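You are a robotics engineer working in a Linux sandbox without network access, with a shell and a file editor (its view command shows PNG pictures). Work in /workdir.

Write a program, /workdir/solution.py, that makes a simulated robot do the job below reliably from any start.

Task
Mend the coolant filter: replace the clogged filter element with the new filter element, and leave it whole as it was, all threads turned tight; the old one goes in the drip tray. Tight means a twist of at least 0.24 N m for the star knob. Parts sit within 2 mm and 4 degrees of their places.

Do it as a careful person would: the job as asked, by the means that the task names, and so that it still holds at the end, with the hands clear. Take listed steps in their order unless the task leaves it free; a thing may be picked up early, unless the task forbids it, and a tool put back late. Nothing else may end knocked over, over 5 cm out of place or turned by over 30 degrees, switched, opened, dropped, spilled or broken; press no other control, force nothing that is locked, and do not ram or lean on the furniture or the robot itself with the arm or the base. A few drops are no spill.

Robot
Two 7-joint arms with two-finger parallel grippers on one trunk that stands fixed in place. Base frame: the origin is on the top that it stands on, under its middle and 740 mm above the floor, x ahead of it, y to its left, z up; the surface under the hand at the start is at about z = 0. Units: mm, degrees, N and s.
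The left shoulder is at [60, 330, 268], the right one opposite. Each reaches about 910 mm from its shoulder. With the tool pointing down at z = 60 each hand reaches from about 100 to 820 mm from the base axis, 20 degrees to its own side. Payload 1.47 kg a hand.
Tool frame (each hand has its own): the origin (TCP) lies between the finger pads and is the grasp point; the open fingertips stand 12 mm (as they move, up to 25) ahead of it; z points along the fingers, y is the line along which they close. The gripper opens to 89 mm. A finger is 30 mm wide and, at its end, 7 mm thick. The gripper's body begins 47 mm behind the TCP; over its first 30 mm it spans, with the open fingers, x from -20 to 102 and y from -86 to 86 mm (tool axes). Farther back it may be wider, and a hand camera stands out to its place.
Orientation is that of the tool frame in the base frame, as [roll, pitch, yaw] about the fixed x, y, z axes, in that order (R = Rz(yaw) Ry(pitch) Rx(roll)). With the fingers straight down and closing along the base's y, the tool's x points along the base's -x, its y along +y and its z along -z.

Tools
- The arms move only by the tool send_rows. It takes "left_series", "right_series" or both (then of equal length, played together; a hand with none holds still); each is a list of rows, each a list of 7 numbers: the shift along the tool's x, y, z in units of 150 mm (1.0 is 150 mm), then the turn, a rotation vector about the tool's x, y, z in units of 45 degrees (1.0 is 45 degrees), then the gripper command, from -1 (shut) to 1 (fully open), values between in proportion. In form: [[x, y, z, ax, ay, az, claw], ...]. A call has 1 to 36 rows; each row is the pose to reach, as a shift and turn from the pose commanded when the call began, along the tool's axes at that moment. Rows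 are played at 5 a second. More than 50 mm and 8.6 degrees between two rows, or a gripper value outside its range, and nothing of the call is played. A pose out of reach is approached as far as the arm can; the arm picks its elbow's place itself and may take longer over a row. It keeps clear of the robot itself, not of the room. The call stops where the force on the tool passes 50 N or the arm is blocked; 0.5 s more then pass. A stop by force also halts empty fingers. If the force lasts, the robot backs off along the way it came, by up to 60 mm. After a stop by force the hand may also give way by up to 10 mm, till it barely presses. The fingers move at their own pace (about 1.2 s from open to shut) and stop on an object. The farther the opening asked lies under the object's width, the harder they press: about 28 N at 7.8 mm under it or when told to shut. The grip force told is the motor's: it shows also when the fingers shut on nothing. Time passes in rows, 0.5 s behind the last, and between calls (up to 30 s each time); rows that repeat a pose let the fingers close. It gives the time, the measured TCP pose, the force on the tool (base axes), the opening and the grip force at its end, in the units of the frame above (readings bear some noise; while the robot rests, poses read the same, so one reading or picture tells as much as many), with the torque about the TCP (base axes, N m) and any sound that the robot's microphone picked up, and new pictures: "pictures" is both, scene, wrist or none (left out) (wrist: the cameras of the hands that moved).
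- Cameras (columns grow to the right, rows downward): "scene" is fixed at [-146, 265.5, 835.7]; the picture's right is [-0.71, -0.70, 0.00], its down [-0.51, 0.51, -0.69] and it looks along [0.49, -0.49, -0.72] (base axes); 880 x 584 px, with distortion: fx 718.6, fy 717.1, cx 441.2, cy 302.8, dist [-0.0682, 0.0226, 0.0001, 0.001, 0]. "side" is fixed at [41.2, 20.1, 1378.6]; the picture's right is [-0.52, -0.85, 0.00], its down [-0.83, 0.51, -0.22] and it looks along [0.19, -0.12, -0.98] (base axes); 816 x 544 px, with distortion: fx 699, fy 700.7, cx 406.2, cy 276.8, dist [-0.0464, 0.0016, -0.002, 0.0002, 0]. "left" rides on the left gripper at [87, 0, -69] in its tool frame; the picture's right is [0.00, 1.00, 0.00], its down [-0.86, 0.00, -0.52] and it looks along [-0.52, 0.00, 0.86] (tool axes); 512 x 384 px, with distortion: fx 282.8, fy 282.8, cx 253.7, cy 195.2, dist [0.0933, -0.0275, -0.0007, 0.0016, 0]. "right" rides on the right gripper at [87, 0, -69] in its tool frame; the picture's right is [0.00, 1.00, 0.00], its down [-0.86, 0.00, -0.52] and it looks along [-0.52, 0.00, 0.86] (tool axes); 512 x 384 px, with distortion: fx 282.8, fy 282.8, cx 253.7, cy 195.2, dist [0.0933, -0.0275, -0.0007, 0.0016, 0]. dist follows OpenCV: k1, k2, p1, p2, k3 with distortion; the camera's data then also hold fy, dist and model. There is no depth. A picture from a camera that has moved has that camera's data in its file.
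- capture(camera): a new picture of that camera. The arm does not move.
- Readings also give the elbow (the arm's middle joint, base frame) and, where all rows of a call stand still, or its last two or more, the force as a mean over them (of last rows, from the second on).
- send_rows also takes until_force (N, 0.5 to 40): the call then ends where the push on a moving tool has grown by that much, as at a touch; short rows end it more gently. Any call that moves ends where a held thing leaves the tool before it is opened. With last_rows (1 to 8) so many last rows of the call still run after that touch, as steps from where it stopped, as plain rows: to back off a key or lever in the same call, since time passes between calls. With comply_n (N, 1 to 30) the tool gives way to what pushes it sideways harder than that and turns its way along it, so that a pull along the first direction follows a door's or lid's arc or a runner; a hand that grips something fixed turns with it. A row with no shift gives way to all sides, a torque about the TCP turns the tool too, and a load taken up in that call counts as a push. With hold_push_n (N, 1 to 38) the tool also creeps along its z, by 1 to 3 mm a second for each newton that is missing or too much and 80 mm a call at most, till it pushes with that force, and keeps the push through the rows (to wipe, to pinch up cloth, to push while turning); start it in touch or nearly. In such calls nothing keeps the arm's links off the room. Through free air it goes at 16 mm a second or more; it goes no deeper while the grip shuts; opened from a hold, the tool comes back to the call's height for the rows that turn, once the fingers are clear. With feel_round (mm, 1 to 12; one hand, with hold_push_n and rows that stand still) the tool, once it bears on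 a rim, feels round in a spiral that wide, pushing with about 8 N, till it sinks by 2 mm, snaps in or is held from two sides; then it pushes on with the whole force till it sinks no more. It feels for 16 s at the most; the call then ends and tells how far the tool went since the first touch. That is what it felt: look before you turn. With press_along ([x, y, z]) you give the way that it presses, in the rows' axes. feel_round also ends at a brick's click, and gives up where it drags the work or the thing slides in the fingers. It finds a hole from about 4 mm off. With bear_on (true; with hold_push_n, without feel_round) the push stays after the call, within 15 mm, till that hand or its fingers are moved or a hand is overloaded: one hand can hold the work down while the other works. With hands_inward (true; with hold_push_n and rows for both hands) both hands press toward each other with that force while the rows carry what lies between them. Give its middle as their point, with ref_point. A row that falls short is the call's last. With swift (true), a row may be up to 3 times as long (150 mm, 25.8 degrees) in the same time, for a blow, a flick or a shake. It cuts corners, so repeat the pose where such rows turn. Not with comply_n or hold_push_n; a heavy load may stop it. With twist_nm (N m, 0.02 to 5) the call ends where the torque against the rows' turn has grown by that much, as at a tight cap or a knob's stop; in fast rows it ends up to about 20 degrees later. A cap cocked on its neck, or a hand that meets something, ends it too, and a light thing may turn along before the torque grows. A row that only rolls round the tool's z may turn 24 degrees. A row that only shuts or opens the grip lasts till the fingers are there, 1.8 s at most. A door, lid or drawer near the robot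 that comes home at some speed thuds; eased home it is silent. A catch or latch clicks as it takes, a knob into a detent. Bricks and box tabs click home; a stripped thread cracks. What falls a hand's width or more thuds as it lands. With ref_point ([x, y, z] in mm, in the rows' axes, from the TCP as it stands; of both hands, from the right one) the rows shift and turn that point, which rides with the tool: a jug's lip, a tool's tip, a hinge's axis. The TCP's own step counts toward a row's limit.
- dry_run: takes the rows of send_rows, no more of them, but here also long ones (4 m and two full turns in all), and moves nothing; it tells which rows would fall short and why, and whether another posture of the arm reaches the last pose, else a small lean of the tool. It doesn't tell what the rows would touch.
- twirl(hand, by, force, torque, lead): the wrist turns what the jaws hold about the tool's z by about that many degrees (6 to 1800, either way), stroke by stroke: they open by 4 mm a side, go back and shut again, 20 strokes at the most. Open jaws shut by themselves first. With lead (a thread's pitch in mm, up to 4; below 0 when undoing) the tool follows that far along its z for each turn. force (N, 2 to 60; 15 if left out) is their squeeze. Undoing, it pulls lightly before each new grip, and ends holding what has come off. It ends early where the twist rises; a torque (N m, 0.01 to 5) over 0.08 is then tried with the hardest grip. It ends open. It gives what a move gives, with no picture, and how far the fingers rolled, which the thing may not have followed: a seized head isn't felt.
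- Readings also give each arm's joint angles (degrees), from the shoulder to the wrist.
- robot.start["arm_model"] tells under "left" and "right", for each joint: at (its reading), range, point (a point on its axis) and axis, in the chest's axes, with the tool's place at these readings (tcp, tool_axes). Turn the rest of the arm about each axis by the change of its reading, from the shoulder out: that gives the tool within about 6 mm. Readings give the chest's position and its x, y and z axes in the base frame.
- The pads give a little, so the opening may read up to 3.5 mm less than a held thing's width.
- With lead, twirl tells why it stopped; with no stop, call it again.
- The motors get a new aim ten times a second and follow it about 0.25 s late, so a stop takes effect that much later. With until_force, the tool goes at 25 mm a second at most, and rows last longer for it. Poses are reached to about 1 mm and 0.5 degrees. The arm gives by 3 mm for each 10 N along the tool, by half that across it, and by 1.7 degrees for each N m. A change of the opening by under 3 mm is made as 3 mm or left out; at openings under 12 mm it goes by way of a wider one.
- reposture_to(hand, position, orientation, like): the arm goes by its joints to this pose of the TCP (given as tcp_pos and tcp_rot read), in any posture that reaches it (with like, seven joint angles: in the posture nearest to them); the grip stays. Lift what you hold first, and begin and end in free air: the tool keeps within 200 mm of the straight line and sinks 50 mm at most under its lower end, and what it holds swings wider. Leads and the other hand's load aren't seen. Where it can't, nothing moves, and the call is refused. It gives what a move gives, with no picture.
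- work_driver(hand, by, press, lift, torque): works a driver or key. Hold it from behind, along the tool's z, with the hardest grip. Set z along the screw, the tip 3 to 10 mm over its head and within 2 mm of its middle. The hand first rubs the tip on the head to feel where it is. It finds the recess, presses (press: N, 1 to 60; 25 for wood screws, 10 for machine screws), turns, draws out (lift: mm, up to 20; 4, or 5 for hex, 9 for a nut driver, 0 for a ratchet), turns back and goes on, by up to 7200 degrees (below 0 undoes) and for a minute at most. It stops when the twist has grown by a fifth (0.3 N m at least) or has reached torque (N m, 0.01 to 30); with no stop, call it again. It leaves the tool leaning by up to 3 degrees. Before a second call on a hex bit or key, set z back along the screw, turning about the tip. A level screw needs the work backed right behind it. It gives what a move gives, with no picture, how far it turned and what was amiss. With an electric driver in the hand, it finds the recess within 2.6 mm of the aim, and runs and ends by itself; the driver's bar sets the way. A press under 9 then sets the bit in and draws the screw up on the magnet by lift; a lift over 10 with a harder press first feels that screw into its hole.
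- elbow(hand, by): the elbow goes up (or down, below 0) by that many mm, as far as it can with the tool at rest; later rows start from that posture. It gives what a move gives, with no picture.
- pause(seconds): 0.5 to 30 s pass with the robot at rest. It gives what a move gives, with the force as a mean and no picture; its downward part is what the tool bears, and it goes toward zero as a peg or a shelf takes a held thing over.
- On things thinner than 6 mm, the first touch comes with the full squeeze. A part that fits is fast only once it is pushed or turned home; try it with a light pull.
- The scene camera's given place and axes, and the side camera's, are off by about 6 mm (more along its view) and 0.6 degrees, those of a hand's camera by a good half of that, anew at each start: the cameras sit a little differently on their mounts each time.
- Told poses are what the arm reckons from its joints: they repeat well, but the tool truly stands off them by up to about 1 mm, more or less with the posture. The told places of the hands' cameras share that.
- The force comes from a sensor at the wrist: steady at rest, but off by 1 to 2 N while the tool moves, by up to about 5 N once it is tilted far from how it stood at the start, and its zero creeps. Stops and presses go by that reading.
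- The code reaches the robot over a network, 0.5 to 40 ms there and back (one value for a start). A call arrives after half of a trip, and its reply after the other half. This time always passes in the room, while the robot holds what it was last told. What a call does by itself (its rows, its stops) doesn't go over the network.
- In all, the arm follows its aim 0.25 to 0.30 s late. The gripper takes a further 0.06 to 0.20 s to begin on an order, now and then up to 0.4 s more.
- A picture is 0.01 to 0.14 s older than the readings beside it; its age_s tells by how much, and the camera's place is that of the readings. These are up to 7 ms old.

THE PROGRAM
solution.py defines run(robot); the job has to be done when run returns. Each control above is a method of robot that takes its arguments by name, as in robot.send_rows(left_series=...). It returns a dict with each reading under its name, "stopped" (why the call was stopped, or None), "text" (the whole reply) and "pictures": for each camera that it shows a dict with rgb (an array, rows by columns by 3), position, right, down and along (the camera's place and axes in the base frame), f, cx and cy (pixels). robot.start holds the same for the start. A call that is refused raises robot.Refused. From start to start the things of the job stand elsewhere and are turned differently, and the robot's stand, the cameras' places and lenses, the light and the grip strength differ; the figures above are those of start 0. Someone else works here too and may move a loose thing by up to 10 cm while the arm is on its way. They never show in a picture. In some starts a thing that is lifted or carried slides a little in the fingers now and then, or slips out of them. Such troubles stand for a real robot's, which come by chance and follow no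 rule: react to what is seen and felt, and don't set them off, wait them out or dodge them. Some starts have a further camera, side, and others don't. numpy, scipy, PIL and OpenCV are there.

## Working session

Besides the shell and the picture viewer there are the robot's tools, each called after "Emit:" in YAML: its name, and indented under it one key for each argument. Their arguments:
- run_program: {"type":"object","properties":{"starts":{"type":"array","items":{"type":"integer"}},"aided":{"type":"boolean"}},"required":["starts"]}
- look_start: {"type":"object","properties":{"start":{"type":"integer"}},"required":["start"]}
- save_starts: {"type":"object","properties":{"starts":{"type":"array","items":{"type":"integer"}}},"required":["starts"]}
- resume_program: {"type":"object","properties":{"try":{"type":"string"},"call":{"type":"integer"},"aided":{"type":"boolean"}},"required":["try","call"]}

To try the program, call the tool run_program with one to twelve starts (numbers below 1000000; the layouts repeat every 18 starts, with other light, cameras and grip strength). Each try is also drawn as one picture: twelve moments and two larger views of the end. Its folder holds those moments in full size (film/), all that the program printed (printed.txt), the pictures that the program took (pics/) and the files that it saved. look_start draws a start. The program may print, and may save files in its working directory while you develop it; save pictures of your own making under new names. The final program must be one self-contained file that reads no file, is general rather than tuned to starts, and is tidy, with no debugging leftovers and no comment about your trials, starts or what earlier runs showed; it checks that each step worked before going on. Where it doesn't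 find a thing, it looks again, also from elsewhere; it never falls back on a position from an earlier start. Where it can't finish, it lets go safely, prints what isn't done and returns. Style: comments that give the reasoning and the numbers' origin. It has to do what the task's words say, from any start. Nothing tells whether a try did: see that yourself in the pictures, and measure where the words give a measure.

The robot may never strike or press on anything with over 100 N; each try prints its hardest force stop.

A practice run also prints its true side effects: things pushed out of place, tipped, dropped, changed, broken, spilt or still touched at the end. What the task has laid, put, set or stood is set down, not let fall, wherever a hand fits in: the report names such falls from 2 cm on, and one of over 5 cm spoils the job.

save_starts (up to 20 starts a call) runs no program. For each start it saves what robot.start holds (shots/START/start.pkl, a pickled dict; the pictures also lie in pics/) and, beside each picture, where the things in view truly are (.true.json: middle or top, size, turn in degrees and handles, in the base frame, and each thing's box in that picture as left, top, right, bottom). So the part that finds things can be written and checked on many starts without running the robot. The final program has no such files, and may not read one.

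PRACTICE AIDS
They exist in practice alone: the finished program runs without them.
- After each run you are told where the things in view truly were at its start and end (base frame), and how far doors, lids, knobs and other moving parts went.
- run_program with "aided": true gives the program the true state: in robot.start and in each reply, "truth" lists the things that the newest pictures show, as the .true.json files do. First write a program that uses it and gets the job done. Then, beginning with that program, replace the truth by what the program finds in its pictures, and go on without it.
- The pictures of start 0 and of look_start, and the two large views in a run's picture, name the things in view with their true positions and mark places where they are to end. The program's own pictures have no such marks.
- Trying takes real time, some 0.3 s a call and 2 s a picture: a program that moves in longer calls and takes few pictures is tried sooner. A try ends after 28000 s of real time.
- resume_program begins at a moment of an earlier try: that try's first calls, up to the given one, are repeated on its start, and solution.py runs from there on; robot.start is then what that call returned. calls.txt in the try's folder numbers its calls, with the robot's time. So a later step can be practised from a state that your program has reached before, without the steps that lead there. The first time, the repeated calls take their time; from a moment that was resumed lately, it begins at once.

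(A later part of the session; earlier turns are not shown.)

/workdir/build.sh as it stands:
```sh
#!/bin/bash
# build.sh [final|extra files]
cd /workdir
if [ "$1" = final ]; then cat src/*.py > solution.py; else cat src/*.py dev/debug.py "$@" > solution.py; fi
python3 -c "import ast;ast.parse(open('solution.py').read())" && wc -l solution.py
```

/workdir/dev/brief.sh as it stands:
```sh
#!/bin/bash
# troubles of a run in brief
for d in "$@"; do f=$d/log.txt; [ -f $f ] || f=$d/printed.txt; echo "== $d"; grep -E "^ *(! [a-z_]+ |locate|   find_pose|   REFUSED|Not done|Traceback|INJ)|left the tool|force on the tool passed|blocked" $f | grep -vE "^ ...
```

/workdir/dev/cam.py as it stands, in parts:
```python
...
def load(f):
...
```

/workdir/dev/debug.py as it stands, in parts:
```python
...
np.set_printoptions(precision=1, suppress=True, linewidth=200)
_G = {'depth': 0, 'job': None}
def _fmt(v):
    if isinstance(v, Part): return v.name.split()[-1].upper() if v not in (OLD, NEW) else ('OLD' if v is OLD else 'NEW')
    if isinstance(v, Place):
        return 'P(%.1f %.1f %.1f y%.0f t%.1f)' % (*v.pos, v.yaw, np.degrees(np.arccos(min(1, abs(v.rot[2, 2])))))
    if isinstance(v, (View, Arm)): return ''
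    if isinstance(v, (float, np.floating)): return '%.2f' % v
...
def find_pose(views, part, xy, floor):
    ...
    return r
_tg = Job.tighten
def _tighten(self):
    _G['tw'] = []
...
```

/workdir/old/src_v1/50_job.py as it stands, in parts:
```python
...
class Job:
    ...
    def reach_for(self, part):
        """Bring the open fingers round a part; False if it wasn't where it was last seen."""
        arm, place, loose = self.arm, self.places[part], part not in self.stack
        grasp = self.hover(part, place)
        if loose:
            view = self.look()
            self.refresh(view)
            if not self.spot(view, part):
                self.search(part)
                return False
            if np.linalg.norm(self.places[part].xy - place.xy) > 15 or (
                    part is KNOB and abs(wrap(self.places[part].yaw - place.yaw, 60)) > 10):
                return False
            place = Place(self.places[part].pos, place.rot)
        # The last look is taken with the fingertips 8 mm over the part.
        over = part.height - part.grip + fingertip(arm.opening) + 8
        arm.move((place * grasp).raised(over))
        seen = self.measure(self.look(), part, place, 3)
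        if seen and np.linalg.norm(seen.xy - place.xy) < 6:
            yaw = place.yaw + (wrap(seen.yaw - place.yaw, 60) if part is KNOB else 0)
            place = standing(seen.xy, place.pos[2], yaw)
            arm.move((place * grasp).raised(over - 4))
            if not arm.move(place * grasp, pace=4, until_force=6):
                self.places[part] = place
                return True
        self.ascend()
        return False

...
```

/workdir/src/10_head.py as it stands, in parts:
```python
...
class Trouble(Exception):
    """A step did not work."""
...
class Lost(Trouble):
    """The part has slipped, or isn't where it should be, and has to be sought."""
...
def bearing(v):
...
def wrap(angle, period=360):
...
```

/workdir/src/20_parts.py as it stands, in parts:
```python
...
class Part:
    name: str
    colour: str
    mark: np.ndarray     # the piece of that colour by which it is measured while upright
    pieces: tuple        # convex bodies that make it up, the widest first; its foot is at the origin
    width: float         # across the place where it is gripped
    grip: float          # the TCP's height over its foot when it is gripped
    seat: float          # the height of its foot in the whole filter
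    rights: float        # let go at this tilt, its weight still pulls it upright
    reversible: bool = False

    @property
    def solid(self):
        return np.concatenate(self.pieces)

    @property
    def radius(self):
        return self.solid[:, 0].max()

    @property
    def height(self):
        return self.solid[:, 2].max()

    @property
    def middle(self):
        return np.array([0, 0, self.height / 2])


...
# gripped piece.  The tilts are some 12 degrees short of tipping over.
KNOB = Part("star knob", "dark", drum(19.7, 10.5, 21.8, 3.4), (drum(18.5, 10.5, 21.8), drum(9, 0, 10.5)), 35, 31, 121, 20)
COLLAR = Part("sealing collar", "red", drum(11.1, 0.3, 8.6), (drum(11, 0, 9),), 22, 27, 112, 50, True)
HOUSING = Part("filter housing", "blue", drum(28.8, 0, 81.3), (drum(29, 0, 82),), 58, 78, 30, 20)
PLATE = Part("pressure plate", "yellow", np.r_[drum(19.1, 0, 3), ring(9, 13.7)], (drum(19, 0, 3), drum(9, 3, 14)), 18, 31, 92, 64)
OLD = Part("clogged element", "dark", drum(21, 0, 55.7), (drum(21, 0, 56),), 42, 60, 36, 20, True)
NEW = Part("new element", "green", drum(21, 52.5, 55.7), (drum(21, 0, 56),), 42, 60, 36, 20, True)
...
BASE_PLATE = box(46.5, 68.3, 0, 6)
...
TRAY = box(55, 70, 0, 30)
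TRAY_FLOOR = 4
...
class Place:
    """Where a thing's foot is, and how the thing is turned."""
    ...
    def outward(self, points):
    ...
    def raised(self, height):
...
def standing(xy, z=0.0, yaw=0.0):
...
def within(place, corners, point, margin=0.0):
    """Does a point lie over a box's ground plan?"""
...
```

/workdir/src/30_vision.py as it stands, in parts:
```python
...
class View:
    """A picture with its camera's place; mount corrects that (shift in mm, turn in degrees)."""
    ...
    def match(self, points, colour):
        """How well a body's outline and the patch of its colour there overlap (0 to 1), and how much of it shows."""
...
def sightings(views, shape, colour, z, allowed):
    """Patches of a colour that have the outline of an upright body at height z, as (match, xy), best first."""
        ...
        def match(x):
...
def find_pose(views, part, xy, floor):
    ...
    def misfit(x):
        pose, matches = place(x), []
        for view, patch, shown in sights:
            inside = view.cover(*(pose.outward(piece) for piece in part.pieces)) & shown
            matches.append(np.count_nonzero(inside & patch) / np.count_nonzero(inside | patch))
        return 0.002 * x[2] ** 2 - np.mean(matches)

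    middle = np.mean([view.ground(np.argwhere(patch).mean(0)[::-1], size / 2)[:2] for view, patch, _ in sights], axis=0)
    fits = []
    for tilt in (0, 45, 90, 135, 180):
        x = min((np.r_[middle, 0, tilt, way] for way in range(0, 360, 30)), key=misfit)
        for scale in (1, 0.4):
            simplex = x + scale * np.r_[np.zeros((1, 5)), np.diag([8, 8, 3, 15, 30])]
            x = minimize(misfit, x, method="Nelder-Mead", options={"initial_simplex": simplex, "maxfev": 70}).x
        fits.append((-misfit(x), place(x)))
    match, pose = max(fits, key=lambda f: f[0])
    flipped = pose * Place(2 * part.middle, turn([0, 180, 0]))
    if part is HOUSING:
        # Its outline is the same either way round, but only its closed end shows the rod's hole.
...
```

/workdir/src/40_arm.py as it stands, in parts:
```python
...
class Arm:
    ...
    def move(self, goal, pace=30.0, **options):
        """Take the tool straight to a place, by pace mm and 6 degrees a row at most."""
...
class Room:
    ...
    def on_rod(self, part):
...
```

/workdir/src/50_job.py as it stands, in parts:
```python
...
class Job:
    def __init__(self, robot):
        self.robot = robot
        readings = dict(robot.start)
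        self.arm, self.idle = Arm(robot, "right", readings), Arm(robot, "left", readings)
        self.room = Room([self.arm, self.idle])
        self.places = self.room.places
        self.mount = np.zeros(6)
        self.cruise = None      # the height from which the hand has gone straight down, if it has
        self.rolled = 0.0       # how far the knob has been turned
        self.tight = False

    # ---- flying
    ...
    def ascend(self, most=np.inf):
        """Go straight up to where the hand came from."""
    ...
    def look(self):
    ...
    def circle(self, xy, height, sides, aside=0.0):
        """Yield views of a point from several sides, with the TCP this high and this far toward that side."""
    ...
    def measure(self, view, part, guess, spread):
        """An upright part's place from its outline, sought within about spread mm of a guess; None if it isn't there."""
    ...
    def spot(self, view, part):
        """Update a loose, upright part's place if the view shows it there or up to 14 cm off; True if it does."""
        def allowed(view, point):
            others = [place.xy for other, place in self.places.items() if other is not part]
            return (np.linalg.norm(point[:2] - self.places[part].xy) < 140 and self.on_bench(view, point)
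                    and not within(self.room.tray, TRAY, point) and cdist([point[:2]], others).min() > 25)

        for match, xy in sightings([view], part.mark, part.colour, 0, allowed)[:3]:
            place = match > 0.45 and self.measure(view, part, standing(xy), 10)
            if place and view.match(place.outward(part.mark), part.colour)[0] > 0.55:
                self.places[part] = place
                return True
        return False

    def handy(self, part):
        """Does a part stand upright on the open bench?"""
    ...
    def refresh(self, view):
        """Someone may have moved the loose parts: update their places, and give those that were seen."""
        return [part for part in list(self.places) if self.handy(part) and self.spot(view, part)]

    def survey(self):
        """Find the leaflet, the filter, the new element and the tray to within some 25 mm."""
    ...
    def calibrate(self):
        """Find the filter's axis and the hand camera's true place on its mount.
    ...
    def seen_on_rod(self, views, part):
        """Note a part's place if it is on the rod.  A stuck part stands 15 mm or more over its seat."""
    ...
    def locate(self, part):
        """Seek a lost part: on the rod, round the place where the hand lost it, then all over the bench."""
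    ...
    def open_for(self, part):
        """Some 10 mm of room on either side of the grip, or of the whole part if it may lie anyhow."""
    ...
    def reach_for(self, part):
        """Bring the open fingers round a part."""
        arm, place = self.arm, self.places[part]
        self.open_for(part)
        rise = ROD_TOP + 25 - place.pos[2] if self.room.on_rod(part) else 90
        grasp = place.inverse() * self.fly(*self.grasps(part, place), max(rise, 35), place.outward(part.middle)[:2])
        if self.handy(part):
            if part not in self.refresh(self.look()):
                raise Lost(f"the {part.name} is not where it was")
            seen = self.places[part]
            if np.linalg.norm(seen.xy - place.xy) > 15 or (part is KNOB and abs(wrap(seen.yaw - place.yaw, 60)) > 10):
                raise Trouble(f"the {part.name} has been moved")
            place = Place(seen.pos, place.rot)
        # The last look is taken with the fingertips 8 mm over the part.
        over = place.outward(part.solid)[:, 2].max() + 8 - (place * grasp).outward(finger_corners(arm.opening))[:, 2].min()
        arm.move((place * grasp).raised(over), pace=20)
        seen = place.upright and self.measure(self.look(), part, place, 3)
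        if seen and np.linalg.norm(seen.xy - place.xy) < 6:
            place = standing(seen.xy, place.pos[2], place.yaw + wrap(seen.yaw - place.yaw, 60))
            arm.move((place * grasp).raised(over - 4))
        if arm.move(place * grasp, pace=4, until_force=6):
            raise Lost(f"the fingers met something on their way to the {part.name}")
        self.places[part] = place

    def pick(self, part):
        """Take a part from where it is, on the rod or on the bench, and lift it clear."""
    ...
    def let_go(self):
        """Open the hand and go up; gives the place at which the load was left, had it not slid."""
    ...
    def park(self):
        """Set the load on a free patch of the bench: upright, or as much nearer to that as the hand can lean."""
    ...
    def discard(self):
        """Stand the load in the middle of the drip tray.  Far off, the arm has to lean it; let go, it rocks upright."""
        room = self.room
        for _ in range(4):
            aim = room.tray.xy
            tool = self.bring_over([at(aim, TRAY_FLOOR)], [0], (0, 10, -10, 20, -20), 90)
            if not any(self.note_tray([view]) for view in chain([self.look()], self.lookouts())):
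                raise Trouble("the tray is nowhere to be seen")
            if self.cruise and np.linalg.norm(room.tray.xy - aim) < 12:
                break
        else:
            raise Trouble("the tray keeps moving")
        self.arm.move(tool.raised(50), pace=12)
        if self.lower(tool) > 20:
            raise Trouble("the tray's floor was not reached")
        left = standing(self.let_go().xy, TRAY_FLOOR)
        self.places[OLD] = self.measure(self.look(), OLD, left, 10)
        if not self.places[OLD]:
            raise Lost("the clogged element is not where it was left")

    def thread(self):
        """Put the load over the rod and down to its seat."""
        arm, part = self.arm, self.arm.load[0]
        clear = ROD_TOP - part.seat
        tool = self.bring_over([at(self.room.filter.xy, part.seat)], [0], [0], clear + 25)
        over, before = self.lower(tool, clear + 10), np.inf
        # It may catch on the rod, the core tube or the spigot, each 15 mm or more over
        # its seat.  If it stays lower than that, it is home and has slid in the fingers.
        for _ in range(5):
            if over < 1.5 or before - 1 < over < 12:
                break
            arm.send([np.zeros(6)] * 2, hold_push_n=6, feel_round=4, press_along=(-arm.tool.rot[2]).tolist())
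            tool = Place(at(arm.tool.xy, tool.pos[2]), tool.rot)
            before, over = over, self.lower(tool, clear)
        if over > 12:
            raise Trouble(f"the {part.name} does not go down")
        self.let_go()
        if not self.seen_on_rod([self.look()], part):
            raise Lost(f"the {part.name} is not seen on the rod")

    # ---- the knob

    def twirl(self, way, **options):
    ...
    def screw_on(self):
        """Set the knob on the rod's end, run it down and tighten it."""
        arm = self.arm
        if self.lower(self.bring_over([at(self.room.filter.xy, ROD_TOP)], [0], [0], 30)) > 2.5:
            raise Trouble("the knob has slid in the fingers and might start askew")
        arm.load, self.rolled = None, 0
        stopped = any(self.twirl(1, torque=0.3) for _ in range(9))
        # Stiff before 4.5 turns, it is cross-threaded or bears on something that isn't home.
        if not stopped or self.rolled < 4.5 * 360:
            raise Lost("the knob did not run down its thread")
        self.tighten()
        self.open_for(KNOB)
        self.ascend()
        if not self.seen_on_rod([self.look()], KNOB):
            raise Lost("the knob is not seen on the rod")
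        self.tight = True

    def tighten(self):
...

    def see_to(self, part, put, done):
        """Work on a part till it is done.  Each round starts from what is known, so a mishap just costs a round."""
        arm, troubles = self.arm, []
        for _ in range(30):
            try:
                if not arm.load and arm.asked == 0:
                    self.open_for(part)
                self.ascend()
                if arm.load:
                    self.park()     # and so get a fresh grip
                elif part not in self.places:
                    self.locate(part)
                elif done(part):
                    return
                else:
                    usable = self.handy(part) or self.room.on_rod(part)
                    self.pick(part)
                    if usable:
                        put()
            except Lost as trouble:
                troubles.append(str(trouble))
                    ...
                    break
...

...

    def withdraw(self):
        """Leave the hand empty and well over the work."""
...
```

View /workdir/v/a.png

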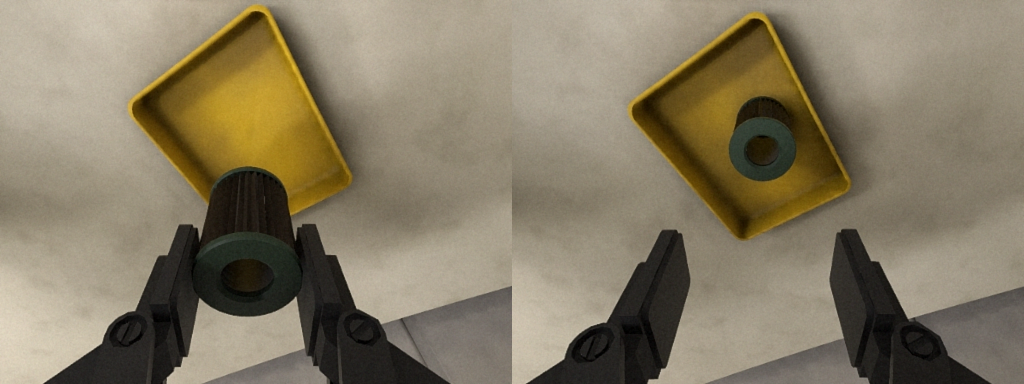

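```bash
cd /workdir && cp -r src old/src_v2 && python3 - <<'E'
import re
p='src/50_job.py'; s=open(p).read()
def rep(a,b):
    global s
    assert s.count(a)==1,(s.count(a),a)
    s=s.replace(a,b)
rep('''        self.tight = False
''','')
rep('''        for match, xy in sightings([view], part.mark, part.colour, 0, allowed)[:3]:
            place = match > 0.45 and self.measure(view, part, standing(xy), 10)
            if place and view.match(place.outward(part.mark), part.colour)[0] > 0.55:
                self.places[part] = place
                return True
        return False
''','''        # A dark part may merge with its shadow into a patch of another shape, so its known place is tried too.
        patches = [xy for match, xy in sightings([view], part.mark, part.colour, 0, allowed)[:3] if match > 0.45]
        for xy in patches + [self.places[part].xy]:
            place = self.measure(view, part, standing(xy), 10)
            if place and view.match(place.outward(part.mark), part.colour)[0] > 0.55:
                self.places[part] = place
                return
''')
rep('''        """Update a loose, upright part's place if the view shows it there or up to 14 cm off; True if it does."""''',
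'''        """Update a loose, upright part's place if the view shows it there or up to 14 cm off."""''')
rep('''        """Someone may have moved the loose parts: update their places, and give those that were seen."""
        return [part for part in list(self.places) if self.handy(part) and self.spot(view, part)]
''','''        """Someone may have moved the loose parts: update their places; True if one is over 15 mm from its old one."""
        before = dict(self.places)
        for part in filter(self.handy, before):
            self.spot(view, part)
        return any(np.linalg.norm(self.places[part].xy - place.xy) > 15 for part, place in before.items())
''')
rep('''            if part not in self.refresh(self.look()):
                raise Lost(f"the {part.name} is not where it was")
            seen = self.places[part]
            if np.linalg.norm(seen.xy - place.xy) > 15 or (part is KNOB and abs(wrap(seen.yaw - place.yaw, 60)) > 10):
                raise Trouble(f"the {part.name} has been moved")
            place = Place(seen.pos, place.rot)
''','''            if self.refresh(self.look()) or (part is KNOB and abs(wrap(self.places[part].yaw - place.yaw, 60)) > 10):
                raise Trouble("things keep being moved")
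            place = Place(self.places[part].pos, place.rot)
''')
rep('''        seen = place.upright and self.measure(self.look(), part, place, 3)
        if seen and np.linalg.norm(seen.xy - place.xy) < 6:
            place = standing(seen.xy, place.pos[2], place.yaw + wrap(seen.yaw - place.yaw, 60))
            arm.move((place * grasp).raised(over - 4))
''','''        view = self.look()
        seen = place.upright and self.measure(view, part, place, 3)
        if seen and np.linalg.norm(seen.xy - place.xy) < 6:
            place = standing(seen.xy, place.pos[2], place.yaw + wrap(seen.yaw - place.yaw, 60))
            arm.move((place * grasp).raised(over - 4))
        elif self.handy(part) and view.match(place.outward(part.mark), part.colour)[0] < 0.4:
            raise Lost(f"the {part.name} is not where it was")
''')
rep('''        left = standing(self.let_go().xy, TRAY_FLOOR)
        self.places[OLD] = self.measure(self.look(), OLD, left, 10)
        if not self.places[OLD]:
            raise Lost("the clogged element is not where it was left")
''','''        left = standing(self.let_go().xy, TRAY_FLOOR)
        seen = self.measure(self.look(), OLD, left, 10)
        if seen:
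            self.places[OLD] = seen
        else:
            self.locate(OLD)
        if not self.discarded():
            raise Trouble("the clogged element does not stay in the tray")

    def discarded(self):
        return OLD in self.places and within(self.room.tray, TRAY, self.places[OLD].outward(OLD.middle), -10)

    def check_on_rod(self, part):
        """Make sure that a part that has been let go is on the rod; mostly the view from above settles that."""
        if not (self.seen_on_rod([self.look()], part) or self.seen_on_rod(list(self.circle(self.room.filter.xy, 215, (-45, 45))), part)):
            raise Lost(f"the {part.name} is not seen on the rod")
''')
rep('''        if not self.seen_on_rod([self.look()], part):
            raise Lost(f"the {part.name} is not seen on the rod")

    # ---- the knob
''','''        self.check_on_rod(part)
        if self.places[part].pos[2] != part.seat:
            raise Trouble(f"the {part.name} sticks over its seat")

    # ---- the knob
''')
rep('''        if not self.seen_on_rod([self.look()], KNOB):
            raise Lost("the knob is not seen on the rod")
        self.tight = True
''','''        self.check_on_rod(KNOB)
''')
a=s.index('    def see_to('); b=s.index('    def withdraw(')
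s=s[:a]+'''    def see_to(self, part, put=None):
        """Take a part and put it in its place; with no put, just get it off the rod.

        Each round starts from what is known, so a mishap only costs a round.  A part
        that has fallen is taken up and set down again, even if it fell into its place.
        """
        arm, troubles = self.arm, []
        for _ in range(40):
            try:
                if not arm.load and arm.asked == 0:
                    self.open_for(part)
                self.ascend()
                if arm.load:
                    self.park()     # which also makes for a fresh grip
                elif part not in self.places:
                    self.locate(part)
                elif not put and not self.room.on_rod(part):
                    return
                else:
                    square = self.handy(part) or self.room.on_rod(part)
                    self.pick(part)
                    if put and square:
                        return put()
            except Lost as trouble:
                troubles.append(str(trouble))
                self.places.pop(part, None)
            except Trouble as trouble:
                troubles.append(str(trouble))
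                if troubles.count(troubles[-1]) == 4:
                    break
        raise Trouble(troubles[-1])

    def work(self):
        """Do the job, yielding before each step what it is."""
        yield "finding the things"
        self.survey()
        self.calibrate()
        for part in (KNOB, COLLAR, HOUSING, PLATE):
            yield f"taking the {part.name} off"
            self.see_to(part)
        yield "putting the clogged element in the tray"
        try:
            self.see_to(OLD, self.discard)
        except Trouble:
            if not self.discarded():
                raise
            print("The clogged element fell into the tray and could not be set down there anew.")
        for part in (NEW, PLATE, HOUSING, COLLAR):
            yield f"fitting the {part.name}"
            self.see_to(part, self.thread)
        yield "screwing the star knob tight"
        self.see_to(KNOB, self.screw_on)

'''+s[b:]
open(p,'w').write(s)

p='dev/debug.py'; s=open(p).read()
rep('''_G = {'depth': 0, 'job': None}
''','''_G = {'depth': 0, 'job': None}
_print, _log = print, open('log.txt', 'w')
def print(*a):
    _print(*a, file=_log, flush=True)
    if str(a[0]).startswith(('Not done', 'Done', 'The ', 'Trace', 'cpu')): _print(*[str(x)[:200] for x in a])
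''')
rep('''_tg = Job.tighten
''','''_ms = Job.measure
def _measure(self, view, part, guess, spread):
    r = _ms(self, view, part, guess, spread)
    if spread == 3: print('   lastlook', _fmt(part), 'match %.2f' % view.match(guess.outward(part.mark), part.colour)[0], 'shift', r and (r.xy - guess.xy))
    return r
Job.measure = _measure
_tg = Job.tighten
''')
open(p,'w').write(s)
E
./build.sh; ls runs/020*/pose*.pkl runs/01[89]*/pose*.pkl 2>/dev/null | wc -l; cat dev/common.py
```

```text
1475 solution.py
32
import sys,time,pickle,glob; sys.path.insert(0,'dev'); sys.path.insert(0,'.')
exec(''.join(open(f).read() for f in sorted(glob.glob('/workdir/src/*.py'))))
from cam import load
from montage import montage
from ov import overlay
np.set_printoptions(precision=2,suppress=True,linewidth=190)
CAM=Place(np.array([87,0,-69.]),np.array([[0,1,0],[-.8572,0,-.515],[-.515,0,.8572]]).T)
def toolof(p): return Place(p['position'],np.array([p['right'],p['down'],p['along']]).T)*CAM.inverse()
class FA:
    def __init__(s,p,op): s.tool=toolof(p); s.opening=op; s.load=None
def vw(run,n,op,m):
    p=load(f'runs/{run}/pics/{n:03d}_right.png'); return Job.masked(type('J',(),{'mount':m}),p,FA(p,op))
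```

```bash
cd /workdir && cat > dev/t_pose.py <<'E'
import sys; sys.path.insert(0,'dev')
from common import *
P=dict(KNOB=KNOB,COLLAR=COLLAR,HOUSING=HOUSING,PLATE=PLATE,OLD=OLD,NEW=NEW)
def loadp(f):
    d=pickle.load(open(f,'rb')); views=[]
    for item in d['views']:
        v=View(item[0],d['mount']); v.hidden=item[1]
        if len(item)>2: v.darkness=item[2].astype(np.float32)
        views.append(v)
    fl=Place(*d['filter']); tr=Place(*d['tray'])
    return d,views,(lambda p: 6 if within(fl,BASE_PLATE,p) else 4*within(tr,TRAY,p))
if __name__=='__main__':
  for f in sorted(sum((glob.glob(a) for a in sys.argv[1:]),[])):
    try: d,views,floor=loadp(f)
    except Exception as e: print(f,'old',e); continue
    part=P[d['part']]; t=time.time(); m,p=find_pose(views,part,d['xy'],floor)
    tr=d['truth'][0] if d['truth'] else {}
    print(f[5:],d['part'],len(views),'m %.2f'%m,p and ('tilt %.0f az %.0f mid %s'%(p.tilt,bearing(p.rot[:,2]),p.outward(part.middle).round(1))),'TRUE',tr.get('centre'),tr.get('tilt'),'%.1fs'%(time.time()-t))
E
python3 dev/t_pose.py 'runs/020*/pose*.pkl' | awk '!/start6\/pose([3-9]|1[0-9])/'
```

```text
020_start10/pose1.pkl NEW 4 m 0.91 tilt 2 az -170 mid [ 539.3 -197.8   27.8] TRUE [538.0, -198.0, 28.0] 0 0.4s
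020_start11/pose1.pkl PLATE 4 m 0.83 tilt 0 az -50 mid [289.6  12.    6.2] TRUE [290.0, 12.0, 7.0] 0 0.6s
020_start11/pose2.pkl PLATE 4 m 0.84 tilt 0 az 24 mid [289.6  11.6   6.4] TRUE [290.0, 12.0, 7.0] 0 0.7s
020_start12/pose1.pkl NEW 4 m 0.84 tilt 3 az 153 mid [ 235.  -120.4   27.7] TRUE [234.0, -119.0, 28.0] 0 0.5s
020_start12/pose2.pkl PLATE 4 m 0.86 tilt 0 az -126 mid [ 323.5 -165.9    6.1] TRUE [323.0, -164.0, 7.0] 0 0.6s
020_start14/pose1.pkl HOUSING 4 m 0.92 tilt 0 az -8 mid [209.6  13.2  39.5] TRUE [209.0, 12.0, 41.0] 0 0.5s
020_start17/pose1.pkl HOUSING 4 m 0.92 tilt 90 az -107 mid [ 482.3 -368.8   28.4] TRUE [483.0, -369.0, 29.0] 90 0.5s
020_start17/pose2.pkl HOUSING 4 m 0.93 tilt 0 az -142 mid [ 428.6 -370.3   39.9] TRUE [430.0, -371.0, 41.0] 0 0.5s
020_start17/pose3.pkl KNOB 4 m 0.87 tilt 154 az 157 mid [ 414.1 -323.5   17.3] TRUE [411.0, -322.0, 11.0] 0 0.5s
020_start17/pose4.pkl KNOB 4 m 0.91 tilt 177 az -167 mid [ 504.9 -382.5   11.5] TRUE None None 0.7s
020_start17/pose5.pkl KNOB 4 m 0.91 tilt 178 az -163 mid [ 400.  -379.7   11.3] TRUE [399.0, -380.0, 11.0] 180 0.7s
020_start17/pose6.pkl KNOB 4 m 0.91 tilt 178 az -160 mid [ 421.6 -349.1   11. ] TRUE None None 0.7s
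020_start17/pose7.pkl KNOB 4 m 0.91 tilt 178 az -172 mid [ 395.5 -357.3   11.2] TRUE None None 0.8s
020_start17/pose8.pkl KNOB 4 m 0.88 tilt 51 az -27 mid [ 483.7 -371.    12.9] TRUE [484.0, -371.0, 14.0] 51 0.7s
020_start4/pose1.pkl NEW 4 m 0.84 tilt 2 az 167 mid [266.5  65.5  27.8] TRUE [266.0, 66.0, 28.0] 0 0.5s
020_start5/pose1.pkl NEW 4 m 0.83 tilt 0 az -169 mid [229.3   0.6  27.8] TRUE [229.0, 2.0, 28.0] 0 0.5s
020_start6/pose1.pkl PLATE 4 m 0.86 tilt 11 az 72 mid [292.2 -28.5   8.5] TRUE [291.0, -30.0, 7.0] 0 0.5s
020_start6/pose2.pkl OLD 4 m 0.75 tilt 2 az -154 mid [262.7 -92.9  27.4] TRUE [262.0, -93.0, 28.0] 0 0.4s
```

```bash
cd /workdir && python3 - <<'E'
def rep(a,b):
    global s
    assert s.count(a)==1,(s.count(a),a)
    s=s.replace(a,b)
p='src/20_parts.py'; s=open(p).read()
rep('''    reversible: bool = False
''','''    rests: tuple = (0, 90, 180)     # the tilts at which it can lie on a flat top
    reversible: bool = False
''')
rep('''35, 31, 121, 20)''','''35, 31, 121, 20,
            (0, 50, 90, 180))''')
rep('''18, 31, 92, 64)''','''18, 31, 92, 64,
             (0, 90, 132, 180))''')
s=s.replace(', 50, True)',', 50, reversible=True)').replace(', 20, True)',', 20, reversible=True)')
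open(p,'w').write(s)
p='src/30_vision.py'; s=open(p).read()
rep('''        return 0.002 * x[2] ** 2 - np.mean(matches)
''','''        # To float, or to lean on something, is possible but unlikely.
        return 0.002 * x[2] ** 2 + min(0.004 * np.abs(np.subtract(part.rests, pose.tilt)).min(), 0.05) - np.mean(matches)
''')
rep('''    for tilt in (0, 45, 90, 135, 180):
''','''    for tilt in (*part.rests, 25, 70, 115, 155):
''')
open(p,'w').write(s)
E
python3 dev/t_pose.py 'runs/020*/pose*.pkl' | awk '!/start6\/pose([3-9]|1[0-9])/'
```

```text
020_start10/pose1.pkl NEW 4 m 0.91 tilt 1 az -161 mid [ 539.2 -197.7   27.8] TRUE [538.0, -198.0, 28.0] 0 0.5s
020_start11/pose1.pkl PLATE 4 m 0.83 tilt 0 az -153 mid [289.3  11.6   6.2] TRUE [290.0, 12.0, 7.0] 0 1.1s
020_start11/pose2.pkl PLATE 4 m 0.84 tilt 0 az 15 mid [290.   11.7   6.7] TRUE [290.0, 12.0, 7.0] 0 1.1s
020_start12/pose1.pkl NEW 4 m 0.84 tilt 0 az 158 mid [ 235.  -120.5   27.8] TRUE [234.0, -119.0, 28.0] 0 0.7s
020_start12/pose2.pkl PLATE 4 m 0.86 tilt 0 az -156 mid [ 323.4 -165.7    6.2] TRUE [323.0, -164.0, 7.0] 0 1.1s
020_start14/pose1.pkl HOUSING 4 m 0.92 tilt 0 az 112 mid [209.5  13.4  39.6] TRUE [209.0, 12.0, 41.0] 0 0.7s
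020_start17/pose1.pkl HOUSING 4 m 0.92 tilt 90 az -108 mid [ 482.4 -368.6   28.5] TRUE [483.0, -369.0, 29.0] 90 0.7s
020_start17/pose2.pkl HOUSING 4 m 0.93 tilt 0 az -22 mid [ 428.6 -370.5   39.9] TRUE [430.0, -371.0, 41.0] 0 0.7s
020_start17/pose3.pkl KNOB 4 m 0.85 tilt 0 az 118 mid [ 411.9 -322.7    9. ] TRUE [411.0, -322.0, 11.0] 0 0.8s
020_start17/pose4.pkl KNOB 4 m 0.91 tilt 180 az 97 mid [ 504.6 -382.6   11.1] TRUE None None 1.1s
020_start17/pose5.pkl KNOB 4 m 0.91 tilt 180 az 8 mid [ 400.  -379.8   10.9] TRUE [399.0, -380.0, 11.0] 180 1.1s
020_start17/pose6.pkl KNOB 4 m 0.91 tilt 180 az -163 mid [ 421.4 -349.1   10.8] TRUE None None 1.1s
020_start17/pose7.pkl KNOB 4 m 0.91 tilt 180 az -167 mid [ 395.3 -357.5   10.9] TRUE None None 1.1s
020_start17/pose8.pkl KNOB 4 m 0.88 tilt 50 az -27 mid [ 484.  -371.    12.6] TRUE [484.0, -371.0, 14.0] 51 1.1s
020_start4/pose1.pkl NEW 4 m 0.83 tilt 1 az 174 mid [266.6  65.5  27.9] TRUE [266.0, 66.0, 28.0] 0 0.6s
020_start5/pose1.pkl NEW 4 m 0.83 tilt 0 az 85 mid [229.2   0.4  27.7] TRUE [229.0, 2.0, 28.0] 0 0.6s
020_start6/pose1.pkl PLATE 4 m 0.84 tilt 0 az -153 mid [291.6 -29.6   6.3] TRUE [291.0, -30.0, 7.0] 0 0.8s
020_start6/pose2.pkl OLD 4 m 0.75 tilt 0 az 138 mid [262.8 -92.9  27. ] TRUE [262.0, -93.0, 28.0] 0 0.7s
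```

```bash
cd /workdir && ./build.sh
```

```text
1479 solution.py
```

Emit:
run_program:
  starts: [6,100,101,102,103,104,105,106,107,108,109,110]
  aided: true

```text
start 6: the program ran to its end; ended at 699 s after 262 calls; force stops 0; side effects: none; picture: runs/021_start6/film.png
truly, at the start (base frame, mm): new filter element middle [148.0, -184.0, 28.0], turned 83.0 degrees; filter housing middle [180.0, -60.0, 71.0], turned -90.0 degrees; sealing collar middle [180.0, -60.0, 116.0], turned -90.0 degrees; star knob middle [180.0, -60.0, 132.0], turned -90.0 degrees; tray top [379.0, -391.0, 4.0], turned -125.0 degrees; leaflet middle [499.0, -43.0, 133.0], turned -82.0 degrees; drip tray middle [379.0, -391.0, 15.0], turned -125.0 degrees
truly, at the end (base frame, mm): new filter element middle [180.0, -60.0, 64.0], turned 143.0 degrees; filter housing middle [180.0, -60.0, 71.0], turned -68.0 degrees; sealing collar middle [180.0, -60.0, 117.0], turned -110.0 degrees; star knob middle [180.0, -60.0, 132.0], turned 48.0 degrees; clogged filter element middle [380.0, -393.0, 32.0], turned -130.0 degrees; tray top [379.0, -391.0, 4.0], turned -125.0 degrees; leaflet middle [499.0, -43.0, 133.0], turned -82.0 degrees
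Done: the new element is in, the knob is tight and the clogged element is in the tray.
cpu 12

start 100: the program ran to its end; ended at 783 s after 299 calls; force stops 0; side effects: none; picture: runs/021_start100/film.png
truly, at the start (base frame, mm): new filter element middle [523.0, -256.0, 28.0], turned 141.0 degrees; filter housing middle [347.0, -233.0, 71.0], turned -45.0 degrees; sealing collar middle [347.0, -233.0, 116.0], turned -45.0 degrees; star knob middle [347.0, -233.0, 132.0], turned -45.0 degrees; tray top [770.0, -332.0, 4.0], turned -39.0 degrees; leaflet middle [611.0, -6.0, 133.0], turned -49.0 degrees
truly, at the end (base frame, mm): new filter element middle [347.0, -233.0, 64.0], turned 163.0 degrees; filter housing middle [346.0, -233.0, 71.0], turned -24.0 degrees; star knob middle [347.0, -233.0, 132.0], turned 149.0 degrees; clogged filter element middle [768.0, -323.0, 32.0], turned 12.0 degrees; tray top [770.0, -332.0, 4.0], turned -39.0 degrees; leaflet middle [611.0, -6.0, 133.0], turned -49.0 degrees
Done: the new element is in, the knob is tight and the clogged element is in the tray.
cpu 18

start 101: the program ran to its end; ended at 856 s after 337 calls; force stops 0; side effects: none; picture: runs/021_start101/film.png
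truly, at the start (base frame, mm): new filter element middle [220.0, -236.0, 28.0], turned 160.0 degrees; filter housing middle [180.0, -110.0, 71.0], turned -90.0 degrees; sealing collar middle [180.0, -110.0, 116.0], turned -90.0 degrees; star knob middle [180.0, -110.0, 132.0], turned -90.0 degrees; tray top [376.0, -464.0, 4.0], turned -88.0 degrees; leaflet middle [535.0, -81.0, 133.0], turned -97.0 degrees; drip tray middle [376.0, -464.0, 15.0], turned -88.0 degrees
truly, at the end (base frame, mm): new filter element middle [180.0, -110.0, 64.0], turned -140.0 degrees; filter housing middle [180.0, -110.0, 71.0], turned -101.0 degrees; sealing collar middle [180.0, -110.0, 117.0], turned -89.0 degrees; star knob middle [180.0, -110.0, 132.0], turned 50.0 degrees; clogged filter element middle [383.0, -468.0, 32.0], turned -48.0 degrees; tray top [376.0, -464.0, 4.0], turned -88.0 degrees; leaflet middle [535.0, -81.0, 133.0], turned -97.0 degrees
Done: the new element is in, the knob is tight and the clogged element is in the tray.
cpu 23

start 102: the program ran to its end; ended at 792 s after 264 calls; force stops 0; side effects: none; picture: runs/021_start102/film.png
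truly, at the start (base frame, mm): new filter element middle [236.0, -122.0, 28.0], turned -60.0 degrees; filter housing middle [230.0, 40.0, 71.0], turned -90.0 degrees; star knob middle [230.0, 40.0, 132.0], turned -90.0 degrees; tray top [549.0, -333.0, 4.0], turned -119.0 degrees; leaflet middle [483.0, 60.0, 133.0], turned -85.0 degrees; drip tray middle [549.0, -333.0, 15.0], turned -119.0 degrees
truly, at the end (base frame, mm): new filter element middle [230.0, 40.0, 64.0], turned -39.0 degrees; filter housing middle [230.0, 40.0, 71.0], turned -110.0 degrees; star knob middle [230.0, 40.0, 132.0], turned -49.0 degrees; tray top [549.0, -333.0, 4.0], turned -119.0 degrees; leaflet middle [483.0, 60.0, 133.0], turned -85.0 degrees
Done: the new element is in, the knob is tight and the clogged element is in the tray.
cpu 18

start 103: the program ran to its end; ended at 1155 s after 574 calls; force stops 0; side effects: none; picture: runs/021_start103/film.png
truly, at the start (base frame, mm): new filter element middle [222.0, 52.0, 28.0], turned 164.0 degrees; filter housing middle [130.0, 140.0, 71.0], turned -90.0 degrees; sealing collar middle [130.0, 140.0, 116.0], turned -90.0 degrees; star knob middle [130.0, 140.0, 132.0], turned -90.0 degrees; tray top [170.0, -114.0, 4.0], turned 116.0 degrees; leaflet middle [502.0, 93.0, 133.0], turned -88.0 degrees; drip tray middle [170.0, -114.0, 15.0], turned 116.0 degrees
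truly, at the end (base frame, mm): new filter element middle [130.0, 140.0, 64.0], turned -175.0 degrees; filter housing middle [130.0, 140.0, 71.0], turned -90.0 degrees; sealing collar middle [130.0, 140.0, 117.0], turned -89.0 degrees; star knob middle [152.0, -19.0, 14.0], turned -55.0 degrees; clogged filter element middle [167.0, -115.0, 32.0], turned -130.0 degrees; tray top [171.0, -114.0, 4.0], turned 116.0 degrees; drip tray middle [171.0, -114.0, 15.0], turned 116.0 degrees; leaflet middle [502.0, 93.0, 133.0], turned -88.0 degrees
Not done: screwing the star knob tight and all that follows it, because the hand has no room.
cpu 81

start 104: the program ran to its end; ended at 1140 s after 436 calls; force stops 0; side effects: none; picture: runs/021_start104/film.png
truly, at the start (base frame, mm): new filter element middle [132.0, -69.0, 28.0], turned 150.0 degrees; filter housing middle [80.0, 190.0, 71.0], turned -90.0 degrees; star knob middle [80.0, 190.0, 132.0], turned -90.0 degrees; tray top [270.0, -286.0, 4.0], turned -69.0 degrees; leaflet middle [314.0, 316.0, 133.0], turned -87.0 degrees; drip tray middle [270.0, -286.0, 15.0], turned -69.0 degrees
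truly, at the end (base frame, mm): new filter element middle [80.0, 190.0, 64.0], turned 7.0 degrees; filter housing middle [80.0, 190.0, 71.0], turned -96.0 degrees; sealing collar middle [80.0, 190.0, 117.0], turned -92.0 degrees; star knob middle [215.0, -69.0, 14.0], turned -140.0 degrees; clogged filter element middle [269.0, -288.0, 32.0], turned 30.0 degrees; tray top [270.0, -286.0, 4.0], turned -69.0 degrees; drip tray middle [270.0, -286.0, 15.0], turned -69.0 degrees; leaflet middle [314.0, 316.0, 133.0], turned -87.0 degrees
Not done: screwing the star knob tight and all that follows it, because the star knob did not meet the bench.
cpu 41

start 105: the program ran to its end; ended at 826 s after 312 calls; force stops 0; side effects: none; picture: runs/021_start105/film.png
truly, at the start (base frame, mm): new filter element middle [200.0, -134.0, 28.0], turned -22.0 degrees; filter housing middle [180.0, -10.0, 71.0], turned -90.0 degrees; star knob middle [180.0, -10.0, 132.0], turned -90.0 degrees; tray top [472.0, -240.0, 4.0], turned -136.0 degrees; leaflet middle [491.0, 124.0, 133.0], turned -86.0 degrees; drip tray middle [472.0, -240.0, 15.0], turned -136.0 degrees
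truly, at the end (base frame, mm): new filter element middle [180.0, -10.0, 64.0], turned 0.0 degrees; filter housing middle [180.0, -10.0, 71.0], turned -80.0 degrees; star knob middle [180.0, -10.0, 132.0], turned -111.0 degrees; clogged filter element middle [469.0, -239.0, 32.0], turned -170.0 degrees; tray top [472.0, -240.0, 4.0], turned -136.0 degrees; leaflet middle [491.0, 124.0, 133.0], turned -86.0 degrees; drip tray middle [472.0, -240.0, 15.0], turned -136.0 degrees
Done: the new element is in, the knob is tight and the clogged element is in the tray.
cpu 17

start 106: the program ran to its end; ended at 787 s after 267 calls; force stops 0; side effects: none; picture: runs/021_start106/film.png
truly, at the start (base frame, mm): new filter element middle [210.0, -85.0, 28.0], turned -175.0 degrees; filter housing middle [180.0, 40.0, 71.0], turned -90.0 degrees; sealing collar middle [180.0, 40.0, 116.0], turned -90.0 degrees; star knob middle [180.0, 40.0, 132.0], turned -90.0 degrees; tray top [396.0, -367.0, 4.0], turned -67.0 degrees; leaflet middle [482.0, 87.0, 133.0], turned -86.0 degrees; drip tray middle [396.0, -367.0, 15.0], turned -67.0 degrees
truly, at the end (base frame, mm): new filter element middle [180.0, 40.0, 64.0], turned 179.0 degrees; filter housing middle [180.0, 40.0, 71.0], turned -103.0 degrees; sealing collar middle [181.0, 40.0, 117.0], turned -90.0 degrees; star knob middle [180.0, 40.0, 132.0], turned -84.0 degrees; clogged filter element middle [398.0, -370.0, 32.0], turned -151.0 degrees; tray top [396.0, -367.0, 4.0], turned -67.0 degrees; leaflet middle [482.0, 87.0, 133.0], turned -86.0 degrees
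Done: the new element is in, the knob is tight and the clogged element is in the tray.
cpu 18

start 107: the program ran to its end; ended at 383 s after 135 calls; force stops 0; side effects: none; picture: runs/021_start107/film.png
truly, at the start (base frame, mm): new filter element middle [230.0, -129.0, 28.0], turned 137.0 degrees; filter housing middle [276.0, -233.0, 71.0], turned -45.0 degrees; sealing collar middle [276.0, -233.0, 116.0], turned -45.0 degrees; star knob middle [276.0, -233.0, 132.0], turned -45.0 degrees; tray top [735.0, -401.0, 4.0], turned -47.0 degrees; leaflet middle [412.0, -35.0, 133.0], turned -41.0 degrees
truly, at the end (base frame, mm): new filter element middle [230.0, -129.0, 28.0], turned 137.0 degrees; pressure plate middle [514.0, -380.0, 7.0], turned -65.0 degrees; filter housing middle [351.0, -521.0, 41.0], turned -95.0 degrees; sealing collar middle [423.0, -289.0, 5.0], turned -65.0 degrees; star knob middle [401.0, -380.0, 11.0], turned -90.0 degrees; clogged filter element middle [488.0, -363.0, 21.0], turned 143.0 degrees; tray top [735.0, -401.0, 4.0], turned -47.0 degrees; leaflet middle [414.0, -33.0, 133.0], turned -40.0 degrees; drip tray middle [735.0, -401.0, 15.0], turned -47.0 degrees
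Not done: putting the clogged element in the tray and all that follows it, because the hand has no room.
cpu 12

start 108: the program ran to its end; ended at 781 s after 291 calls; force stops 1, the hardest at 50 N; side effects: none; picture: runs/021_start108/film.png
truly, at the start (base frame, mm): new filter element middle [221.0, -162.0, 28.0], turned 152.0 degrees; filter housing middle [180.0, -10.0, 71.0], turned -90.0 degrees; sealing collar middle [180.0, -10.0, 116.0], turned -90.0 degrees; star knob middle [180.0, -10.0, 132.0], turned -90.0 degrees; tray top [481.0, -351.0, 4.0], turned -94.0 degrees; leaflet middle [499.0, -16.0, 133.0], turned -80.0 degrees; drip tray middle [481.0, -351.0, 15.0], turned -94.0 degrees
truly, at the end (base frame, mm): new filter element middle [180.0, -10.0, 64.0], turned 168.0 degrees; filter housing middle [180.0, -10.0, 71.0], turned -84.0 degrees; sealing collar middle [180.0, -10.0, 117.0], turned -110.0 degrees; star knob middle [180.0, -10.0, 132.0], turned 65.0 degrees; clogged filter element middle [484.0, -354.0, 32.0], turned -150.0 degrees; tray top [481.0, -351.0, 4.0], turned -94.0 degrees; leaflet middle [499.0, -16.0, 133.0], turned -80.0 degrees
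Done: the new element is in, the knob is tight and the clogged element is in the tray.
cpu 18

start 109: the program ran to its end; ended at 757 s after 245 calls; force stops 0; side effects: none; picture: runs/021_start109/film.png
truly, at the start (base frame, mm): new filter element middle [152.0, 147.0, 28.0], turned 66.0 degrees; filter housing middle [230.0, 140.0, 71.0], turned -90.0 degrees; star knob middle [230.0, 140.0, 132.0], turned -90.0 degrees; tray top [457.0, -250.0, 4.0], turned -90.0 degrees; leaflet middle [475.0, 221.0, 133.0], turned -81.0 degrees; drip tray middle [457.0, -250.0, 15.0], turned -90.0 degrees
truly, at the end (base frame, mm): new filter element middle [230.0, 140.0, 64.0], turned -54.0 degrees; filter housing middle [230.0, 140.0, 71.0], turned -101.0 degrees; star knob middle [230.0, 140.0, 132.0], turned 75.0 degrees; clogged filter element middle [464.0, -252.0, 32.0], turned -110.0 degrees; tray top [457.0, -250.0, 4.0], turned -90.0 degrees; leaflet middle [475.0, 221.0, 133.0], turned -81.0 degrees
Done: the new element is in, the knob is tight and the clogged element is in the tray.
cpu 17

start 110: the program ran to its end; ended at 761 s after 265 calls; force stops 0; side effects: none; picture: runs/021_start110/film.png
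truly, at the start (base frame, mm): new filter element middle [366.0, 119.0, 28.0], turned -142.0 degrees; filter housing middle [230.0, 140.0, 71.0], turned -90.0 degrees; sealing collar middle [230.0, 140.0, 116.0], turned -90.0 degrees; star knob middle [230.0, 140.0, 132.0], turned -90.0 degrees; tray top [446.0, -247.0, 4.0], turned -102.0 degrees; drip tray middle [446.0, -247.0, 15.0], turned -102.0 degrees; leaflet middle [549.0, 215.0, 133.0], turned -91.0 degrees
truly, at the end (base frame, mm): new filter element middle [230.0, 140.0, 64.0], turned -122.0 degrees; filter housing middle [230.0, 140.0, 71.0], turned -71.0 degrees; sealing collar middle [231.0, 140.0, 117.0], turned -100.0 degrees; star knob middle [230.0, 140.0, 132.0], turned 94.0 degrees; clogged filter element middle [449.0, -246.0, 32.0], turned -170.0 degrees; tray top [447.0, -247.0, 4.0], turned -102.0 degrees; leaflet middle [549.0, 215.0, 133.0], turned -91.0 degrees
Done: the new element is in, the knob is tight and the clogged element is in the tray.
cpu 18
```

```bash
cd /workdir; N=14 W=150 dev/brief.sh runs/021_start{6,100,101,102,105,106,107,108,109,110}
```

```text
== runs/021_start6
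== runs/021_start100
locate HOUSING = None P(348.2 -231.4 30.0 y0 t0.0) mid [ 348.2 -231.4   71. ] az 0 TRUE housing[347, -233, 71]/-44/0
 ! bring_over Lost the pressure plate slipped out
! park Lost the pressure plate slipped out
   find_pose 1 4 views [ 432.4 -196. ] (0.89 P(430.6 -196.5 -0.6 y24 t0.0)) 
locate PLATE = None P(430.6 -196.5 0.0 y0 t0.0) mid [ 430.6 -196.5    7. ] az 0 TRUE pressure [429, -199, 7]/-33/0
   find_pose 2 4 views [ 519.3 -259.1] (0.86 P(525.3 -257.7 -1.0 y25 t0.2)) 
locate NEW = None P(525.2 -257.7 0.0 y0 t0.0) mid [ 525.2 -257.7   28. ] az 0 TRUE new eleme[523, -259, 28]/143/0
== runs/021_start101
 ! bring_over Lost the clogged element slipped out
! discard Lost the clogged element slipped out
   find_pose 1 4 views [-158.2 -398.1] (0.41 P(-178.5 -350.4 21.0 y80 t90.0)) 
   REFUSED reposture_to it found no way there; nothing moved
   REFUSED reposture_to it found no way there; nothing moved
   REFUSED reposture_to it found no way there; nothing moved
   find_pose 2 4 views [ 395.8 -336.6] (0.77 P(395.1 -330.0 -0.3 y15 t0.5)) 
locate OLD = None P(394.8 -330.1 0.0 y0 t0.0) mid [ 394.8 -330.1   28. ] az 0 TRUE clogged e[391, -330, 28]/-86/0
 ! reach_for Lost the clogged element is not where it was
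   find_pose 3 4 views [-152.7 -444.7] (0.32 P(-187.1 -452.6 20.2 y63 t90.0)) 
   find_pose 4 4 views [ 323.4 -302.5] (0.81 P(320.8 -301.1 -1.0 y31 t0.0)) 
locate OLD = None P(320.8 -301.1 0.0 y0 t0.0) mid [ 320.8 -301.1   28. ] az 0 TRUE clogged e[317, -301, 28]/-87/0
== runs/021_start102
== runs/021_start105
 ! reach_for Lost the new element is not where it was
   REFUSED reposture_to it found no way there; nothing moved
   REFUSED reposture_to it found no way there; nothing moved
   find_pose 1 1 views [ 100.7 -173. ] (0.00 None) 
! locate Trouble the new element is nowhere to be seen
   REFUSED reposture_to it found no way there; nothing moved
   find_pose 2 2 views [  95.  -173.5] (0.77 P(112.3 -167.2 -0.3 y107 t1.3)) 
locate NEW = None P(112.1 -166.6 0.0 y0 t0.0) mid [ 112.1 -166.6   28. ] az 0 TRUE new eleme[112, -167, 28]/-20/0
== runs/021_start106
! park Lost the filter housing may not stand as it should
   find_pose 1 4 views [ 306.5 -151.6] (0.91 P(311.3 -147.7 -0.7 y17 t0.0)) holes 0.71 0.15
locate HOUSING = None P(311.3 -147.7 0.0 y0 t0.0) mid [ 311.3 -147.7   41. ] az 0 TRUE housing[311, -149, 41]/-143/0
 ! reach_for Trouble things keep being moved
== runs/021_start107
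 ! bring_over Lost the clogged element slipped out
! discard Lost the clogged element slipped out
   find_pose 1 4 views [ 219.1 -667.5] (0.32 P(200.5 -699.1 20.6 y112 t89.9)) 
   find_pose 2 4 views [ 476.8 -356.8] (0.93 P(505.4 -341.6 20.3 y51 t90.0)) 
locate OLD = None P(505.4 -341.6 20.3 y51 t90.0) mid [ 487.9 -363.5   20.3] az -129 TRUE clogged e[488, -363, 21]/143/90
 ! reach_for NoRoom the hand has no room
 ! reach_for NoRoom the hand has no room
 ! reach_for NoRoom the hand has no room
 ! reach_for NoRoom the hand has no room
Not done: putting the clogged element in the tray and all that follows it, because the hand has no room.
== runs/021_start108
 ! reach_for Lost the filter housing is not where it was
   find_pose 1 4 views [228.4 213.7] (0.92 P(226.4 224.2 -1.3 y9 t0.0)) holes 0.77 0.15
locate HOUSING = None P(226.4 224.2 0.0 y0 t0.0) mid [226.4 224.2  41. ] az 0 TRUE housing[225, 224, 41]/-59/0
  #233 send_rows t575 P(180.0 -10.1 160.4 y60 t0.9) op 34.4 F [ 1.7 -0.6  0.1] stopped in row 9 (right hand): the force on the tool passed its limit a
== runs/021_start109
== runs/021_start110
! park Lost the pressure plate may not stand as it should
   find_pose 1 4 views [ 331.9 -128.1] (0.87 P(329.9 -129.2 -0.3 y121 t0.1)) 
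locate PLATE = None P(329.8 -129.2 0.0 y0 t0.0) mid [ 329.8 -129.2    7. ] az 0 TRUE pressure [332, -130, 7]/-138/0
```

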